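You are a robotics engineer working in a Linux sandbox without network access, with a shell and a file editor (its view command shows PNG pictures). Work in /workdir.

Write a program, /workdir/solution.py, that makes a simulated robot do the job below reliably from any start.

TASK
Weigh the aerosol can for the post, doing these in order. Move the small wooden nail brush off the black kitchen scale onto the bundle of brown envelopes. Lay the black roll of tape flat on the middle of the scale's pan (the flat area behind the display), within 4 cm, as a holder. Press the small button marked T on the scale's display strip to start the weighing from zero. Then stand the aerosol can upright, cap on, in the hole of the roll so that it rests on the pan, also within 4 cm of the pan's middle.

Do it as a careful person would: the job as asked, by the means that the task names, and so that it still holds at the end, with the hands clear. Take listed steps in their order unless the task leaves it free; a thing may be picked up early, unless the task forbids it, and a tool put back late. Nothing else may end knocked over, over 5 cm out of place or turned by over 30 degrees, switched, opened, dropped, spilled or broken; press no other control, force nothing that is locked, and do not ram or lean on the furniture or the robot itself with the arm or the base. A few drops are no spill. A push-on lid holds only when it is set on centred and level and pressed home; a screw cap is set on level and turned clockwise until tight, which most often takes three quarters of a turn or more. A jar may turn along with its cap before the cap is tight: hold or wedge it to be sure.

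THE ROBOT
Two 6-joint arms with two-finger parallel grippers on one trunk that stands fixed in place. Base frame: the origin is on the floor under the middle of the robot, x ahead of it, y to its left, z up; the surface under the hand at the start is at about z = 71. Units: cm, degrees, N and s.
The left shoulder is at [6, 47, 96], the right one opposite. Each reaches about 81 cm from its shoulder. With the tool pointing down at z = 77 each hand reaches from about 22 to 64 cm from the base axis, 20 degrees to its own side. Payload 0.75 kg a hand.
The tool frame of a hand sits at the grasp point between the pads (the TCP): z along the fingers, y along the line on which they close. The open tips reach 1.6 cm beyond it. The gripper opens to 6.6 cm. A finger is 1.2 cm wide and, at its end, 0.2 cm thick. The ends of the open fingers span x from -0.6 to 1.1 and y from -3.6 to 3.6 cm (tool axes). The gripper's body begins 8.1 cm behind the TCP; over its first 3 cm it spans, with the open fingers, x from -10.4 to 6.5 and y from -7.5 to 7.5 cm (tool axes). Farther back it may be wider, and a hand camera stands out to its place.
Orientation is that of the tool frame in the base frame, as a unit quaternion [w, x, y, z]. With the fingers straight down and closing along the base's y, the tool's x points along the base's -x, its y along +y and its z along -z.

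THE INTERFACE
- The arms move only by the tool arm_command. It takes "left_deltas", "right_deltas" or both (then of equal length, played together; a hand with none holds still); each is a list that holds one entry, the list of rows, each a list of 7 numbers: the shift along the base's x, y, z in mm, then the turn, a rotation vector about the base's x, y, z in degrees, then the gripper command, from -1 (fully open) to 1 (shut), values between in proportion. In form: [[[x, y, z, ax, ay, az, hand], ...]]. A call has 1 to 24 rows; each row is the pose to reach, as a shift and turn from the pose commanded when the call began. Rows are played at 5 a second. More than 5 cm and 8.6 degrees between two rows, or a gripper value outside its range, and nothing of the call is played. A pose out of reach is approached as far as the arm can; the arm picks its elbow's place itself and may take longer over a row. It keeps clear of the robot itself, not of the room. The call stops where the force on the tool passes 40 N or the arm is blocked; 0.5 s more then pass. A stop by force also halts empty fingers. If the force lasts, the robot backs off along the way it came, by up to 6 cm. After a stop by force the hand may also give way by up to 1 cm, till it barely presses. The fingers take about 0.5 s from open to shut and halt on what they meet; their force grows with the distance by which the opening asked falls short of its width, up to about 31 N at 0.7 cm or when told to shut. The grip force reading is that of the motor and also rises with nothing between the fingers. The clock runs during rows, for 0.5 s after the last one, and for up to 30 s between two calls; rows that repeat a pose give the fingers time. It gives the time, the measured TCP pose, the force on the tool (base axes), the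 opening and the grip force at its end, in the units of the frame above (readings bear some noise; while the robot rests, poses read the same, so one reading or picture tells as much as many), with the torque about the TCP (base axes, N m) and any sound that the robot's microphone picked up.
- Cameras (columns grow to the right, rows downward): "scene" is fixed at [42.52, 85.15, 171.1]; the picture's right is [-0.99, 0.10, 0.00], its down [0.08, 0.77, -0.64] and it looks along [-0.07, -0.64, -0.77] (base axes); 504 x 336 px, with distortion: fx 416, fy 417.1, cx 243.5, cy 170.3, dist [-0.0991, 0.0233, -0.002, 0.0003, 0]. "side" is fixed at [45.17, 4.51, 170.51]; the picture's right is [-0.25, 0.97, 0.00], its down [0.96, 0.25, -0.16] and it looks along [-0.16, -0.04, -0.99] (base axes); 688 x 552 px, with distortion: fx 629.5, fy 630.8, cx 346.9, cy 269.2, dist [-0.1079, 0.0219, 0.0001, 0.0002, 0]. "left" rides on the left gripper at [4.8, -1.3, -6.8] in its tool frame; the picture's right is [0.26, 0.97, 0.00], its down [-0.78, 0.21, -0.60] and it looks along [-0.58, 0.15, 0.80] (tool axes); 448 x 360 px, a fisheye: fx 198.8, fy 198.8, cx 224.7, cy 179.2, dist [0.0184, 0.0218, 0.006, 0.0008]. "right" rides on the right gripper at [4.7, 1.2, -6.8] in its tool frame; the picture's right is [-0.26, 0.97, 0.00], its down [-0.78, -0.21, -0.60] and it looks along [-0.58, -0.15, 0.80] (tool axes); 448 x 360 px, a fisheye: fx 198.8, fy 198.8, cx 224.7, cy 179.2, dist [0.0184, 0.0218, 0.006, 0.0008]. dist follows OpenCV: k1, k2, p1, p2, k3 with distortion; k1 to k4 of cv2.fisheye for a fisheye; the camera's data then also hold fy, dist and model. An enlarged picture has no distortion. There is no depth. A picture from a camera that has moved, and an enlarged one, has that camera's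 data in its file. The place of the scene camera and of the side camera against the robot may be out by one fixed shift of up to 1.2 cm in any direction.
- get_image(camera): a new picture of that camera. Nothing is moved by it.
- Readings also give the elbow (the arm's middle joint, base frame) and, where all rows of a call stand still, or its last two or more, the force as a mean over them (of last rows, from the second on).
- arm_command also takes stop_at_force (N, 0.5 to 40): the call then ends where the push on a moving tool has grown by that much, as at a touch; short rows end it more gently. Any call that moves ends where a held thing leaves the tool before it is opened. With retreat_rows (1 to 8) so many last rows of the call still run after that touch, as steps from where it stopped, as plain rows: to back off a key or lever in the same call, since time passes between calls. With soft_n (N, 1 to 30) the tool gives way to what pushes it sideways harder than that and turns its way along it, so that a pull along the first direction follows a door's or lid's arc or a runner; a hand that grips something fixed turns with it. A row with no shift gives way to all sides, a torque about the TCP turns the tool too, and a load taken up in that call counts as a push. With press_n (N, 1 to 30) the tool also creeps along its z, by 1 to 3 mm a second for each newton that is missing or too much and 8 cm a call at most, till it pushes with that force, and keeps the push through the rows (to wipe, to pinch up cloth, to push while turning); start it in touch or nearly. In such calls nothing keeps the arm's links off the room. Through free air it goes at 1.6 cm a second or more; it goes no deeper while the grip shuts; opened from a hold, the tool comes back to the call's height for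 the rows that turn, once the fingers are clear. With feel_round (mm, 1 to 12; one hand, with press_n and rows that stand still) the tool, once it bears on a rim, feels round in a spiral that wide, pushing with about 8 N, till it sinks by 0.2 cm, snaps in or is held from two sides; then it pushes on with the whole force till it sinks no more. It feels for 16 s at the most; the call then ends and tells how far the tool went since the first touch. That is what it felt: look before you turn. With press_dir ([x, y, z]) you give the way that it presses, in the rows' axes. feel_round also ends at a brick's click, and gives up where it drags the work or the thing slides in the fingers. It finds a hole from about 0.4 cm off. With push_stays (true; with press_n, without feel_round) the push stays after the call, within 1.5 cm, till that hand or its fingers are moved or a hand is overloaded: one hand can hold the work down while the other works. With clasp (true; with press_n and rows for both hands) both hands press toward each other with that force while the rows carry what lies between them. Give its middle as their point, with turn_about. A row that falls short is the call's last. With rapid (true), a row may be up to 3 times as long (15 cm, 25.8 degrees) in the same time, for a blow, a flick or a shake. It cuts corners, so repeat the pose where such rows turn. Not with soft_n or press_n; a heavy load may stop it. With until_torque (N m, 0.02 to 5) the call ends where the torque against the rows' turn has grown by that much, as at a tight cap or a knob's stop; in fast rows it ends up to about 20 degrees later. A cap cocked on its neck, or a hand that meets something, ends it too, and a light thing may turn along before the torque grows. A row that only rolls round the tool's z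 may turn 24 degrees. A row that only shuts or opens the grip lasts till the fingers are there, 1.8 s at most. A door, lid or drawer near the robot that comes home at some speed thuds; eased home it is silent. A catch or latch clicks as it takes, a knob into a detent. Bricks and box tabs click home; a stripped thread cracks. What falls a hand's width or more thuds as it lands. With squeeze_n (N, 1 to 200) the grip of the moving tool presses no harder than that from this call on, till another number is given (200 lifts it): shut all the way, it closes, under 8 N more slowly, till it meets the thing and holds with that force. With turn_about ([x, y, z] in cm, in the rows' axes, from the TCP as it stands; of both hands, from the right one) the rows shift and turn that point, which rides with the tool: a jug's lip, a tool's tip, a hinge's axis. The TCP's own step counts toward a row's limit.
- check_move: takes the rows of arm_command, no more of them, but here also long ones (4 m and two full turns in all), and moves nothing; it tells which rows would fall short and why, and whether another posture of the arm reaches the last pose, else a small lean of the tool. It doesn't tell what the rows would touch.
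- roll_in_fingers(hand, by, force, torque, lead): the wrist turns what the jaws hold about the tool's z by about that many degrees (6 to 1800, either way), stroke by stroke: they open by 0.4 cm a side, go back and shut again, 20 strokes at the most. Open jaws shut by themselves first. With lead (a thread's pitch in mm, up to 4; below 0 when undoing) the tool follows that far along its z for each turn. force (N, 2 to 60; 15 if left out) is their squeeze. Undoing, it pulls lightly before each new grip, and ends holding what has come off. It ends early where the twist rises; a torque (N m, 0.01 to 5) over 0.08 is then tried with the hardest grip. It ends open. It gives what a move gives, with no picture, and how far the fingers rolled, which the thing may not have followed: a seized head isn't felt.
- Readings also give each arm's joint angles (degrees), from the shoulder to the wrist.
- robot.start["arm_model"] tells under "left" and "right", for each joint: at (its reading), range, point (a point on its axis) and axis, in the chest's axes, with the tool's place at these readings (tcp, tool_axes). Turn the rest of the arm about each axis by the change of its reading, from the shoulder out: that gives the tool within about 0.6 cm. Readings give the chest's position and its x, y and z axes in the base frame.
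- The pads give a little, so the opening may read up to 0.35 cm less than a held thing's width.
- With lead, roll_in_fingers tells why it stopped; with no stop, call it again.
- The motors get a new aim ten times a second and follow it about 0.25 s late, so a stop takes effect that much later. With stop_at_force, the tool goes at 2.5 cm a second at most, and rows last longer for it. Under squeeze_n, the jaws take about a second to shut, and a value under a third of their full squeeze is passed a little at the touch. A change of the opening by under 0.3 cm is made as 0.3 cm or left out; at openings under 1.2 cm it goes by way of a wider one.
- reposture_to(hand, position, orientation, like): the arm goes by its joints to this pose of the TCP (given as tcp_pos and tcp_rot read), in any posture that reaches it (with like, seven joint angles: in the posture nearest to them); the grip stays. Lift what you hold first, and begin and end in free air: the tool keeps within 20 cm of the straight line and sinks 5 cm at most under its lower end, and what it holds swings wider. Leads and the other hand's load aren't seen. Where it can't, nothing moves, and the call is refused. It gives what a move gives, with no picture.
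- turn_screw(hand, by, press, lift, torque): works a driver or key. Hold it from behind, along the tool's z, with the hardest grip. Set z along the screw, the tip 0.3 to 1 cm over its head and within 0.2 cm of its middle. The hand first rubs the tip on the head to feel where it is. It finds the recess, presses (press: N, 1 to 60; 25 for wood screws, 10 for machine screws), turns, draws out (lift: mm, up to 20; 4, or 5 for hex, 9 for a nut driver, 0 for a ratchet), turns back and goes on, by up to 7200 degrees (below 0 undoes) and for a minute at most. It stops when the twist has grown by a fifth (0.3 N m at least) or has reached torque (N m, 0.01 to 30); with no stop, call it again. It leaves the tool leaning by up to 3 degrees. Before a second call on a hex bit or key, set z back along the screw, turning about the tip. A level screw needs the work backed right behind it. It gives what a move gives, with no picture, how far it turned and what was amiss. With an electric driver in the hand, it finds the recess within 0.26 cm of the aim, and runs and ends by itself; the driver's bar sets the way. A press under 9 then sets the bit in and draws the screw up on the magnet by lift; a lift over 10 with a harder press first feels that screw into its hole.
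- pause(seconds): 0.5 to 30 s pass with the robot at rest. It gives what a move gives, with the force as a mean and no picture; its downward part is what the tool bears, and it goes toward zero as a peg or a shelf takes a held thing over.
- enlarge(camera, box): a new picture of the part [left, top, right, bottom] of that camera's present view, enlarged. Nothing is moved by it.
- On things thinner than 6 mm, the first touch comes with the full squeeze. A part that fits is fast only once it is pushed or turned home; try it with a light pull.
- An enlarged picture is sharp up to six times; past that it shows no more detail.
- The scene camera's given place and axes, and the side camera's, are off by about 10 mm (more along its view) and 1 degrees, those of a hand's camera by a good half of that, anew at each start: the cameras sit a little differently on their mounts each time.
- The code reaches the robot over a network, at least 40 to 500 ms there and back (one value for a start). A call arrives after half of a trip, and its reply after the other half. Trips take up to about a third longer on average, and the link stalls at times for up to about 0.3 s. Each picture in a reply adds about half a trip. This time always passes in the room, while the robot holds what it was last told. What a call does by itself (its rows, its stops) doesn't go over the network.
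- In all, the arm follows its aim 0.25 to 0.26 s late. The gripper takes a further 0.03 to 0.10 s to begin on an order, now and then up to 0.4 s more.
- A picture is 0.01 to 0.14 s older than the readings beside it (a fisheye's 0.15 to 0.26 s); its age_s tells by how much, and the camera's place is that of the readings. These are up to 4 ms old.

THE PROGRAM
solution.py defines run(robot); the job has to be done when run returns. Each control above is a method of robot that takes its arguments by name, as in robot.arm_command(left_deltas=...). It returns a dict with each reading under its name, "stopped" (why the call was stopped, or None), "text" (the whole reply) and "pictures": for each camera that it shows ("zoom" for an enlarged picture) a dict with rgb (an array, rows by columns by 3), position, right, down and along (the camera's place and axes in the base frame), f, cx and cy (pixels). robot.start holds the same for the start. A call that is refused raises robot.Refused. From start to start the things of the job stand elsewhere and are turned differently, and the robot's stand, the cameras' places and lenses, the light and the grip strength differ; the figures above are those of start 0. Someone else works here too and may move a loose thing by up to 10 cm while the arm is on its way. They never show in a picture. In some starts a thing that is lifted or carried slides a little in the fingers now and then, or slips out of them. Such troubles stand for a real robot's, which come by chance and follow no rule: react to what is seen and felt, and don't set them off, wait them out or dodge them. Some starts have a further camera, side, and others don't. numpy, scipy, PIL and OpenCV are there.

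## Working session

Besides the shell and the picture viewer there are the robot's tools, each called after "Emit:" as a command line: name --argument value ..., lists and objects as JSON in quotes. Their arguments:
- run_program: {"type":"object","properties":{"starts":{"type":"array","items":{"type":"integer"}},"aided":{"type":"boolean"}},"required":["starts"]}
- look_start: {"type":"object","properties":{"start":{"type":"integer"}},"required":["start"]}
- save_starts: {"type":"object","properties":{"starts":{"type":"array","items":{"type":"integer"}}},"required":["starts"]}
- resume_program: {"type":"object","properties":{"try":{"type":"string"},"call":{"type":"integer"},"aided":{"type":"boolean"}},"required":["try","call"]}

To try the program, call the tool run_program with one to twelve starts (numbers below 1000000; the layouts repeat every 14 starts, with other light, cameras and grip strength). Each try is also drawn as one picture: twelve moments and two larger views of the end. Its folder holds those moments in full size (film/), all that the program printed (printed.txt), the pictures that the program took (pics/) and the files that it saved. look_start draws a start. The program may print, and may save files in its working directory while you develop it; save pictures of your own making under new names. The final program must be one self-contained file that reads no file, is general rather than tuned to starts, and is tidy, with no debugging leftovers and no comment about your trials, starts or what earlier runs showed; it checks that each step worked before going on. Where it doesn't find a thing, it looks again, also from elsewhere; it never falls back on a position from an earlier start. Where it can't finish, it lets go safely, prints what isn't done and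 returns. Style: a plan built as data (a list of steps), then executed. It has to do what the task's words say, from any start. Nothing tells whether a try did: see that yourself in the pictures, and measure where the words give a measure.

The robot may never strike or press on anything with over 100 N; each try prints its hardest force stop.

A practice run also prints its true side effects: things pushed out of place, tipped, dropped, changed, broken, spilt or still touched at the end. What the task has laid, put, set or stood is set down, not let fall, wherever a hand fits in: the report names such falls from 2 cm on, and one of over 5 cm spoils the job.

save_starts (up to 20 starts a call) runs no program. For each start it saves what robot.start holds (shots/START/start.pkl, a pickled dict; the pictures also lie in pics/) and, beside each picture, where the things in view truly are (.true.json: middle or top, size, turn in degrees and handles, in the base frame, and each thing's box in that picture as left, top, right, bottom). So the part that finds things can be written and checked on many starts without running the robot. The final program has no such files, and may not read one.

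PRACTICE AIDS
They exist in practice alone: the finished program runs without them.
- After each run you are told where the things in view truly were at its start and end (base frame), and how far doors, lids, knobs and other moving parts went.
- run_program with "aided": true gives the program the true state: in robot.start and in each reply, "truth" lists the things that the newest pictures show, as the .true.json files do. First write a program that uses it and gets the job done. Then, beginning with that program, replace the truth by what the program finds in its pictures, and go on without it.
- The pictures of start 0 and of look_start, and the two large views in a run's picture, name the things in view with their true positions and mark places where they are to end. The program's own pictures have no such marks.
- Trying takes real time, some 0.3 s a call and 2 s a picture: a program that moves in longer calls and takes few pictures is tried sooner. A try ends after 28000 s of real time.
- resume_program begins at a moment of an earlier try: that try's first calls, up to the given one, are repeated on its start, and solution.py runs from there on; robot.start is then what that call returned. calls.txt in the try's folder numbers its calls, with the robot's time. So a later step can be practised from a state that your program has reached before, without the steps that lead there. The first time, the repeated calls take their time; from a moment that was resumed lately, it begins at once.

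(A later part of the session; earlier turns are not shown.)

```bash
cd /workdir; cat src/c_vision.py src/d_arm.py
```

```text
# ---------------------------------------------------------------- finding things in one picture

CLEAR_STEP = np.array([0.10, 7.0, 10.0, 2.5, 0.012, 0.035])   # per channel: a slope that half convinces
Sighting = namedtuple("Sighting", "pose points pixels normals sigma support seen")


class View:
    """A picture, its lens, and the pose from which it is believed to be taken."""

    def __init__(self, picture):
        self.picture = picture
        self.rgb = picture["rgb"].astype(np.float32)
        axes = np.column_stack([picture[key] for key in ("right", "down", "along")])
        self.pose = self.given = pose(picture["position"], Rotation.from_matrix(axes).as_matrix())
        red, green, blue = cv2.split(self.rgb)
        light = np.log((red + green + blue) / 3 + 12)
        wood = np.log((red + 40) / (blue + 40))
        planes = (light, red - blue, np.minimum(red, green) - blue, blue - red, wood, light)
        self.planes = [cv2.GaussianBlur(plane, (0, 0), 0.8) for plane in planes]
        self.free = np.ones(light.shape, np.uint8)
        if picture.get("model") == "fisheye":
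            rows, columns = np.indices(light.shape)
            self.free[np.hypot(columns - picture["cx"], rows - picture["cy"]) > 216] = 0

    def lens(self, points):
        """Pixels of points that are given in the camera's frame."""
        picture, k = self.picture, self.picture.get("dist")
        x, y, z = np.moveaxis(points, -1, 0)
        if picture.get("model") == "fisheye":
            radius = np.hypot(x, y) + 1e-9
            angle = np.minimum(np.arctan2(radius, z), 1.6)
            a2 = angle * angle
            gain = angle * (1 + a2 * (k[0] + a2 * (k[1] + a2 * (k[2] + a2 * k[3])))) / radius
            x, y = x * gain, y * gain
        else:
            x, y = x / np.maximum(z, 1e-2), y / np.maximum(z, 1e-2)
            if k is not None:
                r2 = np.minimum(x * x + y * y, 1.5)
                gain = 1 + r2 * (k[0] + r2 * (k[1] + r2 * k[4]))
                x, y = (x * gain + 2 * k[2] * x * y + k[3] * (r2 + 2 * x * x),
                        y * gain + 2 * k[3] * x * y + k[2] * (r2 + 2 * y * y))
        return np.stack([picture["f"] * x + picture["cx"],
                         picture.get("fy", picture["f"]) * y + picture["cy"]], -1)

    def project(self, points):
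        return self.lens(to_local(self.pose, points))

    def shows(self, pixels):
        return sample(self.free, pixels, cv2.BORDER_CONSTANT) > 0


def sample(plane, pixels, beyond=cv2.BORDER_REPLICATE):
    """The plane's values at an array of pixel positions."""
    grid = np.clip(pixels, -9, 9999).astype(np.float32)
    grid = grid.reshape(-1, pixels.shape[-2], 2)
    values = cv2.remap(plane, grid, None, cv2.INTER_LINEAR, borderMode=beyond)
    return values.reshape(pixels.shape[:-1] + plane.shape[2:])


def conviction(slope, channel):
    """How surely (0 to 1) a drop of this size is an edge."""
    slope = np.where(channel == SHADE, np.abs(slope), np.maximum(slope, 0)) / CLEAR_STEP[channel]
    return slope * slope / (1 + slope * slope)


def trace(view, outline, frame):
    """An outline in the picture: pixels, outward unit normals and pixels per cm."""
    pixels, ahead, outside = (view.project(to_base(frame, outline.points + 0.05 * step))
                              for step in (0, outline.along, outline.out))
    normals = unit(ahead - pixels)[:, ::-1] * (1, -1)
    normals *= np.where(((outside - pixels) * normals).sum(1) < 0, -1, 1)[:, None]
    density = view.picture["f"] / np.linalg.norm(to_base(frame, outline.points) - view.pose[:3, 3], axis=1)
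    return pixels, normals, density


def nearest_edges(view, outline, pixels, normals, density, reach):
    """For each outline point the offset (pixels) of the best edge within reach (cm), and its worth."""
    window = np.clip(reach * density, 2.0, 40.0)
    steps = np.arange(-math.ceil(window.max()) - 2, math.ceil(window.max()) + 2.1, 0.5)
    slope = np.zeros((len(pixels), len(steps) - 2), np.float32)
    for channel in np.unique(outline.channel):
        rows = outline.channel == channel
        spread = (normals[rows, ::-1] * (1, -1) * np.clip(0.08 * density[rows], 0.7, 2.5)[:, None])[:, None]
        line = pixels[rows, None] + normals[rows, None] * steps[:, None]
        profile = sum(sample(view.planes[channel], line + k * spread) for k in range(-2, 3)) / 5
        slope[rows] = profile[:, :-2] - profile[:, 2:]
    channel = outline.channel[:, None]
    size = np.where(channel == SHADE, np.abs(slope), slope)
    steps, before, middle, after = steps[2:-2], size[:, :-2], size[:, 1:-1], size[:, 2:]
    worth = conviction(middle, channel) * (middle >= np.maximum(before, after)) * (middle > 0)
    worth *= np.abs(steps) <= window[:, None]
    liking = worth * np.abs(middle) ** 0.3 * np.exp(-0.7 * (steps / window[:, None]) ** 2)
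    best = (np.arange(len(pixels)), liking.argmax(1))
    bend = np.minimum(before[best] - 2 * middle[best] + after[best], -1e-6)
    return steps[best[1]] + np.clip(0.25 * (before[best] - after[best]) / bend, -0.25, 0.25), worth[best]


def fit(view, outline_of, guess, first_reach, visible):
    """Pull an outline onto the picture's edges, from up to first_reach (cm) away."""
    doubt, change = np.array([1, 1, 1.5, 4, 4, 6.0]), np.zeros(6)
    for reach in np.geomspace(first_reach, 0.15, 6):
        frame = moved(guess, change[:3], change[3:])
        whole = outline_of(to_local(frame, view.pose[:3, 3]))
        keep = visible(to_base(frame, whole.points))
        if keep.sum() < 10:
            return None
        outline = select(whole, keep)
        pixels, normals, density = trace(view, outline, frame)
        offsets, worth = nearest_edges(view, outline, pixels, normals, density, reach)
        found = pixels + normals * offsets[:, None]
        sigma = np.hypot(0.5, 0.04 * density)
        slopes = np.column_stack([
            ((view.project(to_base(moved(frame, step[:3], step[3:]), outline.points)) - pixels) * normals).sum(1)
            for step in 0.01 * np.eye(6)]) / 0.01
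        step, miss = np.zeros(6), offsets
        for slack in (reach, reach / 2, reach / 3, reach / 4):
            trust = worth * outline.weight / (1 + (miss / np.hypot(sigma, slack * density)) ** 2) ** 2
            weighted = slopes.T * trust / np.hypot(sigma, reach * density / 2) ** 2
            step = np.linalg.solve(weighted @ slopes + np.diag(doubt ** -2.0), weighted @ offsets - change / doubt ** 2)
            miss = offsets - slopes @ step
        change += step
    trust = worth * outline.weight / (1 + (miss / (3 * sigma)) ** 2) ** 2
    good, mean = trust > 0.15, trust.sum() / outline.weight.sum()
    lopsided = np.linalg.norm((trust - mean * outline.weight) @ normals) / outline.weight.sum()
    return Sighting(moved(guess, change[:3], change[3:]), outline.points[good], found[good], normals[good],
                    (sigma / np.sqrt(trust + 1e-9))[good], mean - lopsided, outline.weight.sum() / whole.weight.sum())


def peaks(score, count, spacing):
    """The cells (row, column) of a map's best local maxima."""
    summit = (score >= cv2.dilate(score, np.ones((spacing, spacing), np.uint8))) & (score > 0.15)
    cells = np.argwhere(summit)
    return [tuple(cell) for cell in cells[np.argsort(-score[summit])[:count]]]


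def search_flat(view, outline_of, height, attitudes, area, count=3, cell=0.25, slack=3):
    """Likely poses of a low thing.  attitudes: its possible poses at x = y = 0; area: x0, y0, x1, y1."""
    margin = round(15 / cell)
    xs, ys = (np.arange(area[k] - 15, area[k + 2] + 15, cell) for k in (0, 1))
    pixels = view.project(np.stack(np.broadcast_arrays(xs[None], ys[:, None], height), -1))
    free = cv2.erode(view.shows(pixels).astype(np.uint8), np.ones((3, 3), np.uint8)).astype(np.float32)
    maps, slopes = {}, {}

    def evidence(channel, way):
        if channel not in slopes:
            plane = cv2.GaussianBlur(sample(view.planes[channel], pixels), (0, 0), 0.6)
            slopes[channel] = [cv2.Sobel(plane, cv2.CV_32F, *order) / -8 for order in ((1, 0), (0, 1))]
        if (channel, way) not in maps:
            (sx, sy), (c, s, _) = slopes[channel], level(way * 22.5)
            aligned = (sx * c + sy * s) ** 2 / (sx * sx + sy * sy + 1e-9)
            sure = (conviction(sx * c + sy * s, channel) * aligned ** 2 * free).astype(np.float32)
            sure = cv2.dilate(sure, cv2.getStructuringElement(cv2.MORPH_ELLIPSE, (2 * slack - 1,) * 2))
            sure = cv2.GaussianBlur(np.maximum(sure, 0.2 * (1 - free)), (0, 0), slack / 2)
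            maps[channel, way] = np.ascontiguousarray(sure[::2, ::2])
        return maps[channel, way]

    rows, columns = (len(ys) + 1) // 2 - margin, (len(xs) + 1) // 2 - margin
    scores = np.zeros((len(attitudes), rows, columns), np.float32)
    for score, attitude in zip(scores, attitudes):
        outline = outline_of(to_local(attitude, UP * 500))
        offsets = np.round(to_base(attitude, outline.points)[:, :2] / cell / 2).astype(int) + margin // 2
        outward = outline.out @ attitude[:3, :3].T
        for (i, j), out, channel, weight in zip(offsets, outward, outline.channel, outline.weight):
            score += weight * evidence(channel, round(bearing(out) / 22.5) % 16)[j:j + rows, i:i + columns]
        score /= outline.weight.sum()
    return [moved(attitudes[scores[:, j, i].argmax()], (xs[2 * i + margin], ys[2 * j + margin], 0))
            for j, i in peaks(scores.max(0), count, 5)]


def search_standing_can(view, foot, area, count=3):
    """Likely poses of the upright can: a yellow cap over a paler, less yellow body."""
    xs, ys = (np.arange(area[k], area[k + 2], 0.5) for k in (0, 1))
    grid = np.stack(np.broadcast_arrays(xs[None], ys[:, None], foot), -1)
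    toward = unit((view.pose[:3, 3] - grid) * (1, 1, 0))
    red, green, blue = cv2.split(cv2.GaussianBlur(view.rgb, (0, 0), 1.0))
    yellow = np.clip((2 * np.minimum(red, green) - red - blue) / (red + 40) / 0.25, 0, 1) * view.free
    pale = np.clip(np.minimum(blue, green) / 90, 0, 1) * (1 - yellow) * view.free
    navy = np.clip((blue - red) / 20, 0, 1) * view.free

    def share(plane, sides, heights):
        return np.mean([sample(plane, view.project(
            grid + np.cross(UP, toward) * side + toward * math.sqrt(max(0, 8 - side * side)) + UP * height),
            cv2.BORDER_CONSTANT) for side in sides for height in heights], 0)

    cap = share(yellow, (-2, 0, 2), (17.3, 19, 20.8)) - share(yellow, (-3.9, 3.9), (17.5, 20))
    body = share(pale, (-2, 0, 2), (7, 11, 14.5)) - 0.4 * share(pale, (-3.9, 3.9), (7, 13))
    score = (cap * (0.6 + 0.3 * body + 0.2 * share(navy, (-1.5, 1.5), (1.0, 2.0, 16.0)))).astype(np.float32)
    return [pose(grid[cell]) for cell in peaks(score, count, 5)]


# ---------------------------------------------------------------- the shape of an arm
# Joints: waist, shoulder, elbow, forearm roll, wrist pitch, wrist roll.

UPPER_ARM, CRANK, FOREARM, HAND_LENGTH = 30.58, 11.24, 30.0, 19.97
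JOINT_RANGE = np.array([[-175, -104, 2, -175, -105, -175], [175, 70, 178, 175, 126, 175]])
JOINT_SIGNS = {"left": np.array([-1, 1, 1, -1, 1, -1]), "right": np.ones(6)}
STRETCH = 59.7          # the farthest that the wrist goes from the shoulder
WIDE = 6.6              # the gripper's full opening
PALM_BALLS = np.array([     # x, y, z and radius in the tool's frame
    (0, -5.2, -10.6, 3.0), (0, 5.2, -10.6, 3.0), (0, 0, -12, 4.4), (0, 0, -18, 4.2),
    (4.8, 0, -8.6, 2.6), (-8.4, 0, -10.6, 3.2), (-5.2, 0, -12.6, 3.0)])


def spin(axis, angles):
    return Rotation.from_euler(axis, np.reshape(angles, (-1, 1)), degrees=True).as_matrix()


def attitude(heading, pitch):
    """Tool axes that point along a bearing and this far below the level, and close level."""
    return turn(UP * heading) @ turn((0, 90 + pitch, 0))


def finger_balls(opening):
    return np.array([(0, side * (opening / 2 + out), z, radius) for side in (-1, 1)
                     for out, z, radius in ((0.4, 0.8, 0.9), (0.9, -1.4, 1.6), (2.0, -5.0, 2.5))])


class Arm(namedtuple("Arm", "shoulder offsets tip", defaults=(0, np.eye(4)))):
    """Kinematics for many postures at once.  offsets and tip: what the joint readings miss."""

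    def links(self, joints):
        """The tool's poses, the elbows and the wrists."""
        q = (np.reshape(joints, (-1, 6)) + self.offsets).T
        waist = spin("z", q[0])
        forearm = waist @ spin("y", q[1] + q[2])
        elbow = self.shoulder + UPPER_ARM * (waist @ spin("y", q[1] + CRANK))[:, :, 2]
        wrist = elbow + FOREARM * forearm[:, :, 2]
        tools = np.tile(np.eye(4), (len(wrist), 1, 1))
        tools[:, :3, :3] = forearm @ Rotation.from_euler("ZYZ", q[3:].T, degrees=True).as_matrix()
        tools[:, :3, 3] = wrist + HAND_LENGTH * tools[:, :3, 2]
        return tools @ self.tip, elbow, wrist

    def tool(self, joints):
        return self.links(joints)[0][0]

    def solve(self, tools, bend):
        """Postures for tool poses, or as near as the arm reaches.  bend: the wrist pitch's sign."""
        tools = np.reshape(tools, (-1, 4, 4)) @ inverse(self.tip)
        x, y, z = (tools[:, :3, 3] - HAND_LENGTH * tools[:, :3, 2] - self.shoulder).T
        span = np.clip(np.sqrt(x * x + y * y + z * z), 5, STRETCH)
        waist, slant = np.degrees([np.arctan2(y, x), np.arctan2(np.hypot(x, y), z)])
        upper, fore = (np.degrees(np.arccos((a * a + span * span - b * b) / (2 * a * span)))
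                       for a, b in ((UPPER_ARM, FOREARM), (FOREARM, UPPER_ARM)))
        rest = (spin("z", waist) @ spin("y", slant + fore)).transpose(0, 2, 1) @ tools[:, :3, :3]
        wrist = np.degrees([np.arctan2(bend * rest[:, 1, 2], bend * rest[:, 0, 2]),
                            bend * np.arccos(np.clip(rest[:, 2, 2], -1, 1)),
                            np.arctan2(bend * rest[:, 2, 1], -bend * rest[:, 2, 0])])
        return np.column_stack([waist, slant - upper - CRANK, upper + fore + CRANK, *wrist]) - self.offsets

    def strain(self, joints):
        """How awkward postures are: stretched, near a joint's stop or with a straight wrist."""
        span = np.linalg.norm(self.links(joints)[2] - self.shoulder, axis=1)
        room = np.minimum(joints - JOINT_RANGE[0], JOINT_RANGE[1] - joints).min(1)
        pitch = np.abs(joints[:, 4])
        return (excess(span - 51, 4) + excess(25 - pitch, 8) + excess(15 - room, 8)
                + (joints[:, 3] / 90) ** 2 + (joints[:, 5] / 150) ** 2
                + 100 * ((span > STRETCH - 0.2) | (room < 2) | (pitch < 9)))

    def hull(self, joints, balls):
        """Centres (postures x balls x 3) and radii of balls on the tool and along the arm."""
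        tools, elbow, wrist = self.links(joints)
        on_tool = balls[:, :3] @ tools[:, :3, :3].transpose(0, 2, 1) + tools[:, None, :3, 3]
        on_arm = [start[:, None] + (end - start)[:, None] * np.linspace(0.1, 0.9, 5)[:, None]
                  for start, end in ((wrist, elbow), (elbow, self.shoulder))]
        return np.concatenate([on_tool, *on_arm], 1), np.r_[balls[:, 3], np.full(10, 4.2)]


def excess(amount, scale):
    return (np.maximum(amount, 0) / scale) ** 2


# ---------------------------------------------------------------- a hand's own fingers in its camera

def finger_outline(opening):
    """The edges of both fingers near their tips, in the tool's frame."""
    back = np.linspace(0.1, 3.5, 12)[:, None]
    parts = []
    for side in (-1, 1):
        lines = [((0.52, 0.11, 1.6), (0.2, 0.433, -1), (1, 0, 0))]
        if opening > WIDE - 0.6:
            lines += [((-0.5, -0.19, 1.6), (-0.353, 0.095, -1), (-1, 0, 0)),
                      ((-0.4, -0.19, 1.6), (0.24, 0, 0), (0, 0, 1))]
        for start, along, out in lines:
            points = np.add(start, (0, 0.547 * opening, 0)) + back * along
            parts.append(edge(points * (1, side, 1), unit(along) * (1, side, 1), out, SHADE))
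    return join(*parts)


def mount_shift(views, openings):
    """How far a hand's camera sits from its given place.  The views' poses are in the tool's frame."""
    best = np.zeros(3)
    for step, count, blur in ((0.1, 15, 1.5), (0.025, 6, 0.5)):
        axis = step * np.arange(-count, count + 1)
        shifts = best + np.stack(np.meshgrid(axis, axis, axis), -1).reshape(-1, 3)
        score = -0.5 * (shifts ** 2).sum(1)
        for view, opening in zip(views, openings):
            outline = finger_outline(opening)
            normals = trace(view, outline, np.eye(4))[1]
            plane = cv2.GaussianBlur(view.planes[SHADE], (0, 0), blur)
            pixels = view.project(outline.points - shifts[:, None])
            score += conviction(sample(plane, pixels - normals) - sample(plane, pixels + normals), SHADE).sum(1)
        best = shifts[score.argmax()]
    return best


def mask_fingers(view, tool, opening):
    """Strike the hand's own fingers from what its picture shows."""
    sections = [(1.65, -0.5, 0.55, -0.2, 0.15), (-2.3, -1.85, 1.3, 0.15, 1.8), (-2.6, -1.9, 1.35, 0.2, 2.7),
                (-3.6, -2.2, 1.5, 0.3, 3.6), (-5, -2.6, 1.8, 0.4, 3.9), (-9, -2.6, 2.2, 0.4, 4.5)]
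    for side in (-1, 1):
        rings = [[(x, side * (0.547 * opening + y), z) for x in (far, near) for y in (inner, outer)]
                 for z, far, near, inner, outer in sections]
        for front, back in zip(rings, rings[1:]):
            corners = np.clip(view.project(to_base(tool, front + back)), -2000, 2000)
            cv2.fillConvexPoly(view.free, cv2.convexHull(corners.round().astype(np.int32)), 0)
    view.free = cv2.erode(view.free, np.ones((5, 5), np.uint8))
```

```bash
cd /workdir; cat src/e_world.py src/f_hand.py
```

```text
# ---------------------------------------------------------------- what is believed about the room

FIXED_CAMERAS = ("scene", "side")
SUPPORTS = ("scale", "bundle")
WORK_AREA = (19, -52, 82, 52)
PLATFORM = (pose((-12.5, 0, 0)), (30.0, 70.0, 83.5, 0.0))       # the robot's own stand
FAR_GOODS = (30.0, 70.0, 86.0, 0.0)                             # the boxes on the table beyond the scale


def six(cm, degrees):
    return np.repeat([cm, degrees], 3).astype(float)


CAMERA_DOUBT = six(1.4, 1.0)
WOBBLE = six(0.15, 0.35)        # the part of an arm's error that changes as it moves
ARM_DOUBT = np.r_[0.7, 1.0, 1.0, 2.5, 2.5, 2.5, 0.5, 0.5, 0.5, six(0.25, 0.6), WOBBLE]
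SIGHTING_DOUBT = six(0.07, 0.7)
SURPRISE = 13.0                 # a sighting that disagrees more than this shows a thing that has moved


class World:
    """An extended Kalman filter over the things' poses and the errors of cameras and arms."""

    def __init__(self, start):
        doubts = {**dict.fromkeys(FIXED_CAMERAS, CAMERA_DOUBT), **dict.fromkeys(HANDS, ARM_DOUBT),
                  **dict.fromkeys(SHAPES, np.ones(6))}
        ends = np.cumsum([len(doubt) for doubt in doubts.values()])
        self.block = {name: np.arange(end - len(doubts[name]), end) for name, end in zip(doubts, ends)}
        self.state = np.zeros(ends[-1])
        self.spread = np.diag(np.concatenate(list(doubts.values())) ** 2)
        self.frames, self.holders, self.joints, self.openings, self.mounts = {}, {}, {}, {}, {}
        self.shoulders = {hand: np.add(start["chest position"], start["arm_model"][hand]["point"][1])
                          for hand in HANDS}
        self.read(start)
        for hand in HANDS:
            self.mounts[hand] = inverse(self.read_tool(hand)) @ View(start["pictures"][hand]).given

    def read(self, reply):
        """Take in the arms' readings."""
        for hand in HANDS:
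            joints = np.delete(reply[hand + "_joint angles"], 2) * JOINT_SIGNS[hand]
            kept = math.exp(-np.abs(joints - self.joints.get(hand, joints)).max() / 12)
            self.joints[hand], self.openings[hand] = joints, reply[hand + "_opening"]
            wobble = self.block[hand][-6:]
            self.state[wobble] *= kept
            self.spread[wobble] *= kept
            self.spread[:, wobble] *= kept
            self.spread[wobble, wobble] += (1 - kept * kept) * WOBBLE ** 2

    def part(self, name, state=None):
        return (self.state if state is None else state)[self.block[name]]

    def read_tool(self, hand):
        return Arm(self.shoulders[hand]).tool(self.joints[hand])

    def arm(self, hand, state=None):
        errors = self.part(hand, state)
        return Arm(self.shoulders[hand] + errors[6:9], errors[:6], small(errors[9:15] + errors[15:]))

    def tool(self, hand, state=None):
        return self.arm(hand, state).tool(self.joints[hand])

    def eye(self, camera, view, state=None):
        if camera in HANDS:
            return self.tool(camera, state) @ self.mounts[camera]
        return view.given @ small(self.part(camera, state))

    def pose(self, name, state=None):
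        frame = self.frames[name] @ small(self.part(name, state))
        return self.tool(self.holders[name], state) @ frame if name in self.holders else frame

    def reset(self, name, doubt):
        """Drop all that was learnt about a thing or an arm."""
        block = self.block[name]
        self.state[block] = self.spread[block] = self.spread[:, block] = 0
        self.spread[block, block] = np.square(doubt)

    def put(self, name, frame, doubt, holder=None):
        """Believe a thing to be here, whatever was believed before."""
        self.reset(name, doubt)
        self.holders.pop(name, None)
        self.frames[name] = frame
        if holder:
            self.holders[name], self.frames[name] = holder, inverse(self.tool(holder)) @ frame

    def forget(self, name):
        self.frames.pop(name, None)
        self.holders.pop(name, None)

    def loosen(self, name, doubt):
        self.spread[self.block[name], self.block[name]] += np.square(doubt)

    def floor(self, name, place):
        """The height of what a thing at this place lies on, and whether it surely lies flat on that."""
        for other in SUPPORTS:
            if other in self.frames and name not in SUPPORTS:
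                body = SHAPES[other].body
                gap = beside(place, self.pose(other), body)
                if gap < SHAPES[name].body[1]:
                    return TABLE + body[2], gap < -0.8
        return TABLE, True

    def lay(self, name, frame, doubt):
        """Believe a thing to rest within doubt (cm) of here."""
        floor, flat = self.floor(name, frame[:3, 3])
        if flat:
            self.put(name, flat_pose(*frame[:2, 3], floor, bearing(frame[:3, 0])), (doubt, doubt, 0.06, 0.3, 0.3, 10))
        else:
            self.put(name, frame, six(doubt, 12))

    def weigh(self, misses, sources, name):
        """The state and spread that a measurement of a thing leads to, and how unlikely it is."""
        state, block = self.state, self.block[name]
        for _ in range(3):
            miss = misses(state)
            slopes = np.zeros((len(miss), len(state)))
            for i in np.concatenate([self.block[source] for source in {name, *sources}]):
                slopes[:, i] = (misses(state + 1e-3 * (np.arange(len(state)) == i)) - miss) / 1e-3
            news = slopes @ (state - self.state) - miss
            blur = slopes[:, block] * SIGHTING_DOUBT
            precision = np.linalg.inv(slopes @ self.spread @ slopes.T + blur @ blur.T + np.eye(len(miss)))
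            gain = self.spread @ slopes.T @ precision
            state = self.state + gain @ news
        spread = self.spread - gain @ slopes @ self.spread
        return state, (spread + spread.T) / 2, news @ precision @ news

    def accept(self, name, sighting, camera, view):
        """Take in a sighting, unless it contradicts what is believed."""
        period, turned = SHAPES[name].period, bearing(self.pose(name)[:3, :3].T @ sighting.pose[:3, 0])
        points = sighting.points @ turn(UP * (period * round(turned / period) if period else turned)).T
        sigma = sighting.sigma * math.sqrt(max(1, len(points) / 20)) * max(1, SHAPES[name].plain / sighting.support)

        def misfit(in_camera):
            return ((view.lens(in_camera) - sighting.pixels) * sighting.normals).sum(1) / sigma

        def misses(state):
            return misfit(to_local(self.eye(camera, view, state), to_base(self.pose(name, state), points)))

        state, spread, surprise = self.weigh(misses, (camera, self.holders.get(name, camera)), name)
        if surprise > SURPRISE + (misfit(to_local(view.pose, to_base(sighting.pose, sighting.points))) ** 2).sum():
            return False
        self.state, self.spread = state, spread
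        return True

    def legible(self, name, camera, view, points):
        """Which points of a thing a picture shows, and not where they run together with other edges."""
        eye = view.pose[:3, 3]
        rays = unit(eye - points)
        plain = (rays[:, 2] > 0.42) | (name == "can") | (self.holders.get(name) == camera)
        if name == "brush" and "bundle" in self.frames:
            behind = points - rays * ((points[:, 2] - TABLE - 1) / np.maximum(rays[:, 2], 0.1))[:, None]
            plain &= np.abs(beside(behind, self.pose("bundle"), SHAPES["bundle"].body)) > 0.7
        return plain & view.shows(view.project(points)) & self.in_sight(points, eye, (name, camera))

    def showing(self, name, camera, view):
        """The share of a thing's outline that a picture ought to show, if it is where it is believed."""
        frame = self.pose(name)
        outline = SHAPES[name].outlines[0](to_local(frame, view.pose[:3, 3]))
        return self.legible(name, camera, view, to_base(frame, outline.points)).mean()

    def slid(self, name):
        """Poses that a held thing may have taken by sliding down or swinging in the fingers."""
        frame, tool = self.pose(name), self.tool(self.holders[name])
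        if name == "can":
            return [moved(frame, -UP * drop) for drop in np.arange(1.5, 10, 1.5)]
        return [tool @ pose(axes=turn((0, swing, 0))) @ inverse(tool) @ frame for swing in (-36, -24, -12, 12, 24, 36)]

    def sightings(self, name, camera, view):
        """The fits of a thing in a picture, near its believed place or anywhere, the best first."""
        shape, believed, area, floor = SHAPES[name], [], WORK_AREA, TABLE + 0.9 * (name not in SUPPORTS)
        if name in self.frames:
            believed = [self.pose(name)]
            x, y, _ = place = believed[0][:3, 3]
            area, floor = (x - 13, y - 13, x + 13, y + 13), self.floor(name, place)[0]
        fits = []
        for outline in shape.outlines:
            if name in self.holders:
                found = self.slid(name)
            elif name == "can":
                found = search_standing_can(view, floor, area)
            else:
                attitudes = [flat_pose(0, 0, floor, yaw) for yaw in range(0, max(shape.period, 1), 6)]
                found = search_flat(view, outline, floor + shape.level, attitudes, area)
            found = [guess for guess in found if guess[0, 3] < self.far_edge() + 3 - shape.body[1]]
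            fits += [fit(view, outline, guess, reach, lambda points: self.legible(name, camera, view, points))
                     for guesses, reach in ((believed, 0.5), (believed + found, 1.2)) for guess in guesses]
        return sorted(filter(None, fits), key=lambda one: -one.support * min(1, one.seen + 0.4))

    def relocate(self, name, sighting, camera, view):
        """Believe a thing to have gone to where it is sighted, if that fits the picture."""
        before = self.state.copy(), self.spread.copy(), dict(self.frames)
        if name in self.holders:
            self.put(name, sighting.pose, six(1.5, 10), self.holders[name])
        else:
            self.lay(name, sighting.pose, 5.0)
        if self.accept(name, sighting, camera, view):
            return True
        self.state, self.spread, self.frames = before
        return False

    def observe(self, name, camera, view):
        """Look for a thing in a picture: True if it is seen, False if it is missed, None if it is hidden."""
        view.pose, plain, known = self.eye(camera, view), SHAPES[name].plain, name in self.frames
        showing = self.showing(name, camera, view) if known else 1.0
        sightings = self.sightings(name, camera, view) if showing > 0.15 else []
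        blends_in = known and name == "brush" and self.floor(name, self.pose(name)[:3, 3])[0] == TABLE + BUNDLE_TOP
        faint = [one for one in sightings
                 if known and one.support / plain > (0.2 if blends_in else 0.45) and one.seen > 0.15]
        clear = [one for one in sightings if one.seen > 0.3
                 and one.support / plain > 0.6 + 0.8 * max(0, 0.75 - min(one.seen, showing + 0.15))][:1]
        least = min(0.75 * plain, clear[0].support - 0.25 * plain) if clear else 0
        if (any(self.accept(name, one, camera, view) for one in faint if one.support > least)
                or any(self.relocate(name, one, camera, view) for one in clear)
                or any(self.accept(name, one, camera, view) for one in faint if one.support <= least)):
            return True
        if not clear or name in self.holders:
            return False if showing > 0.6 else None
        if not known or apart(clear[0].pose[:3, 3], self.pose(name)[:3, 3]) > 2:
            self.lay(name, clear[0].pose, 2.0)      # its edges don't fit a level pose, so only its place counts
        return True

    def far_edge(self):
        """Where the boxes on the far table begin."""
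        return self.pose("scale")[0, 3] + 27 if "scale" in self.frames else WORK_AREA[2]

    def bodies(self, ignore=()):
        return [(self.pose(name), SHAPES[name].body) for name in self.frames if name not in ignore]

    def arm_balls(self, hand):
        centres, radii = self.arm(hand).hull(self.joints[hand], np.r_[PALM_BALLS, finger_balls(self.openings[hand])])
        return centres[0], radii

    def in_sight(self, points, eye, ignore):
        """Which points no other thing and no arm hides from an eye."""
        rays, lengths = unit(eye - points), np.linalg.norm(eye - points, axis=1)[:, None]
        steps = np.minimum(np.geomspace(0.8, 40, 18), lengths)
        clear = np.ones(len(points), bool)
        for frame, body in self.bodies(ignore):
            clear &= outside(points[:, None] + rays[:, None] * steps[..., None], frame, body).min(1) > 0.1
        for centres, radii in (self.arm_balls(hand) for hand in HANDS if hand not in ignore):
            offsets = centres - points[:, None]
            along = np.clip((offsets * rays[:, None]).sum(2), 0, lengths)
            clear &= (np.linalg.norm(offsets - along[..., None] * rays[:, None], axis=2) > radii).all(1)
        return clear

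    def clearance(self, hand, joints, balls, ignore=()):
        """For each posture, the gap between the arm with these balls on its tool and all else."""
        centres, radii = self.arm(hand).hull(joints, balls)
        bodies = [PLATFORM, (pose((self.far_edge() + FAR_GOODS[0], 0, 0)), FAR_GOODS), *self.bodies(ignore)]
        gaps = [centres[..., 2] - TABLE] + [outside(centres, frame, body) for frame, body in bodies]
        if other_hand(hand) not in ignore:
            gaps += [np.linalg.norm(centres - centre, axis=2) - size - 2
                     for centre, size in zip(*self.arm_balls(other_hand(hand)))]
        return (np.min(gaps, 0) - radii).min(1)


def other_hand(hand):
    return HANDS[1 - HANDS.index(hand)]


# ---------------------------------------------------------------- moving one hand

PLAY = np.array([0.1, 0.45, 0.3, 0.05, 0.08, 0.05])     # how far a joint's aim leads it against friction
PLAY_PER_CM = np.array([0, 0.017, 0, 0, 0, 0])          # and how much more for each cm that the wrist is held out
SAG_PER_CM = np.array([0, 0.02, 0.04, 0, 0, 0])         # how far the joints give way for each such cm
MARGIN = 3.0                                            # the gap to keep from things on the way
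FLIP = 30.0                                             # how awkward it is to bend a laden wrist the other way
SLIDE = np.array([0.1, 0.1, 0.2, 1.0, 1.0, 1.0])        # how far a held thing may shift in one move


class Trouble(Exception):
    """A step did not go as planned."""


def dense(postures, step):
    """Postures along straight lines in joint space."""
    legs = [np.linspace(a, b, 2 + int(np.abs(b - a).max() / step))[1:] for a, b in zip(postures, postures[1:])]
    return np.vstack([postures[0], *legs])


def change(start, end):
    """The shift and the turn from one pose to another."""
    return end[:3, 3] - start[:3, 3], turn_of(end[:3, :3] @ start[:3, :3].T)


def backed(tools, distance):
    """Tool poses drawn back along the fingers."""
    return tools @ pose((0, 0, -distance))


class Hand:
    """One arm.  Poses are where the tool truly is, as far as the world knows."""

    def __init__(self, robot, world, name):
        self.robot, self.world, self.name = robot, world, name
        self.slack, self.grip, self.heard = np.zeros(6), -1.0, ""

    @property
    def joints(self):
        return self.world.joints[self.name]

    @property
    def tool(self):
        return self.world.tool(self.name)

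    @property
    def opening(self):
        return self.world.openings[self.name]

    @property
    def load(self):
        return next((thing for thing, holder in self.world.holders.items() if holder == self.name), None)

    def command(self, rows):
        rows = [[*map(float, row), self.grip] for row in rows]
        reply = self.robot.arm_command(**{self.name + "_deltas": [rows]})
        self.world.read(reply)
        self.heard = reply.get("heard") or ""
        if reply["stopped"]:
            self.slack = np.zeros(6)
            raise Trouble(f"the {self.name} hand was {reply['stopped']}")

    def open_to(self, opening):
        if self.grip != 1 - 2 * opening / WIDE:
            self.grip = 1 - 2 * opening / WIDE
            self.command(np.zeros((2, 6)))

    def follow(self, postures, pace):
        """Go through postures at pace (cm a row), easing in and out."""
        path, arm = dense([self.joints, *postures], 0.5), Arm(self.world.shoulders[self.name])
        aims = []
        for posture, step, wrist in zip(path, np.diff(path, axis=0, prepend=path[:1]), arm.links(path)[2]):
            reach = apart(wrist, arm.shoulder)
            play = PLAY + PLAY_PER_CM * reach
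            self.slack = np.clip(self.slack + 20 * step, -play, play)
            aims.append(posture + self.slack - SAG_PER_CM * (reach - 50))
        aims = dense(aims, 0.5)
        tools = arm.links(aims)[0]
        swing = Rotation.from_matrix(tools[1:, :3, :3] @ tools[:-1, :3, :3].transpose(0, 2, 1)).magnitude()
        effort = np.cumsum(np.r_[0, np.max([np.linalg.norm(np.diff(tools[:, :3, 3], axis=0), axis=1) / pace,
                                            np.degrees(swing) / 6.5, np.abs(np.diff(aims, axis=0)).max(1) / 9], 0)])
        marks = np.cumsum([0, 0.4] + [1] * int(effort[-1]) + [0.5, 0.25, 0.1, 0])
        tools = arm.links(np.column_stack([np.interp(marks / marks[-1] * effort[-1], effort, column)
                                           for column in aims.T]))[0]
        for first in range(0, len(tools) - 1, 24):
            self.command([np.concatenate(change(tools[first], tool)) * six(10, 1) for tool in tools[first + 1:][:24]])
            if self.load:
                self.world.loosen(self.load, SLIDE)

    def glide(self, target, pace=2.0):
        """Go straight to a pose."""
        start = self.tool
        shift, twist = change(start, target)
        shares = np.linspace(0, 1, 2 + int(np.linalg.norm(shift) / 2 + np.linalg.norm(twist) / 5))[1:]
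        line = [moved(start, share * shift, share * twist) for share in shares]
        postures = self.world.arm(self.name).solve(line, np.sign(self.joints[4]))
        if np.abs(np.diff(np.vstack([self.joints, postures]), axis=0)).max() > 60:
            raise Trouble(f"the {self.name} wrist can't follow a straight line there")
        self.follow(postures, pace)

    def settle(self, target, leeway, point=(0, 0, 0)):
        """Go straight to a pose, and on till a point of the tool is within leeway (along the tool's axes)."""
        for share in (1.0, 0.85, 0.6, 0.6):
            if (np.abs(to_local(target, to_base(self.tool, point)) - point) < leeway).all():
                return
            self.glide(moved(self.tool, *(share * part for part in change(self.tool, target))))

    def balls(self):
        parts = [PALM_BALLS, finger_balls(self.opening)]
        if self.load:
            held = inverse(self.tool) @ self.world.pose(self.load)
            parts.append(np.column_stack([to_base(held, BALLS[self.load][:, :3]), BALLS[self.load][:, 3]]))
        return np.vstack(parts)

    def rate(self, tools, balls=PALM_BALLS, ignore=(), margin=MARGIN, bends=0):
        """The better posture for each of these tool poses, and how awkward or cramped it is.

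        bends: the signs of the wrist pitch that the postures had better keep.
        The other arm counts only if it holds something, as it can be parked otherwise.
        """
        arm = self.world.arm(self.name)
        postures = np.array([arm.solve(tools, bend) for bend in (1, -1)])
        costs = np.array([arm.strain(joints) + FLIP * (joints[:, 4] * bends < 0) for joints in postures])
        postures, costs = postures[costs.argmin(0), np.arange(costs.shape[1])], costs.min(0)
        fair = costs < 100
        if fair.any():
            idle = set(HANDS) - set(self.world.holders.values())
            gaps = self.world.clearance(self.name, postures[fair], balls, (self.load, *idle, *ignore))
            costs[fair] += excess(margin - gaps, margin / 2.5) + 100 * (gaps < 0)
        return postures, costs

    def home(self, bend):
        """A posture high up at the side, out of the way."""
        side = 1 if self.name == "left" else -1
        posture = self.world.arm(self.name).solve(pose((27, 41 * side, 104), attitude(-16 * side, 75)), 1)[0]
        return posture if bend > 0 else np.r_[posture[:4], -25, posture[5]]

    def parked(self):
        return np.abs(self.joints - self.home(self.joints[4])).max() < 10

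    def park(self):
        if not self.parked():
            self.travel(self.home(self.joints[4]))

    def detours(self, goal):
        """Ways to a posture: straight, or lifted by more and more and drawn toward the shoulder."""
        arm, ends, bend = self.world.arm(self.name), np.array([self.joints, goal]), np.sign(goal[4])
        tools = arm.links(ends)[0]
        yield ends
        for rise in (1, 3, 5, 8, 12, 17, 23, 30):
            heights = np.maximum(tools[:, 2, 3], tools[:, 2, 3].min() + rise)
            first, last = arm.solve([moved(tool, UP * (z - tool[2, 3])) for tool, z in zip(tools, heights)], bend)
            yield np.array([ends[0], first, last, goal])
            middle = arm.tool((first + last) / 2)
            inward = unit((arm.shoulder - middle[:3, 3]) * (1, 1, 0))
            for pull in (-8, 0, 8, 15):
                via = moved(middle, pull * inward + UP * (heights.mean() - middle[2, 3]))
                yield np.array([ends[0], first, arm.solve(via, bend)[0], last, goal])

    def travel(self, goal):
        """Go to a posture by the shortest way that keeps clear of everything."""
        if self.joints[4] * goal[4] < 0:
            self.park()
            self.flip_wrist(self.home(goal[4]))
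        arm, balls, ranking = self.world.arm(self.name), self.balls(), []
        for way in self.detours(goal):
            path = dense(way, 2.5)
            steps = np.r_[0, np.linalg.norm(np.diff(arm.links(path)[0][:, :3, 3], axis=0), axis=1)]
            gaps = self.world.clearance(self.name, path, balls, (self.load,))
            wanted = np.minimum(gaps[0] + 0.4 * np.cumsum(steps), gaps[-1] + 0.4 * (steps.sum() - np.cumsum(steps)))
            wanted = np.minimum(wanted, 0.7 * MARGIN if self.load else MARGIN)
            barred = (way < JOINT_RANGE[0]).any() or (way > JOINT_RANGE[1]).any() or (np.abs(way[1:-1, 4]) < 9).any()
            cost = steps.sum() + 0.1 * np.abs(np.diff(way, axis=0)).max(1).sum() + 1000 * barred
            ranking.append((cost + excess(wanted - gaps, 0.15).max(), (gaps - np.minimum(wanted, 0.5)).min(), way))
        _, room, way = min(ranking, key=lambda entry: entry[0])
        if room < -0.5:
            raise Trouble(f"the {self.name} hand has no clear way")
        self.follow(way[1:], 2.5 if self.load else 3.5)

    def flip_wrist(self, posture):
        """Go by the joints to a posture whose wrist is bent the other way."""
        tool = Arm(self.world.shoulders[self.name]).tool(posture)
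        reply = self.robot.reposture_to(
            hand=self.name, position=tool[:3, 3].tolist(),
            orientation=np.roll(Rotation.from_matrix(tool[:3, :3]).as_quat(), 1).tolist(),
            like=np.insert(posture * JOINT_SIGNS[self.name], 2, 0).tolist())
        self.world.read(reply)
        self.slack = np.zeros(6)
        if reply["stopped"] or self.joints[4] * posture[4] < 0:
            raise Trouble(f"the {self.name} arm didn't change its posture")
```

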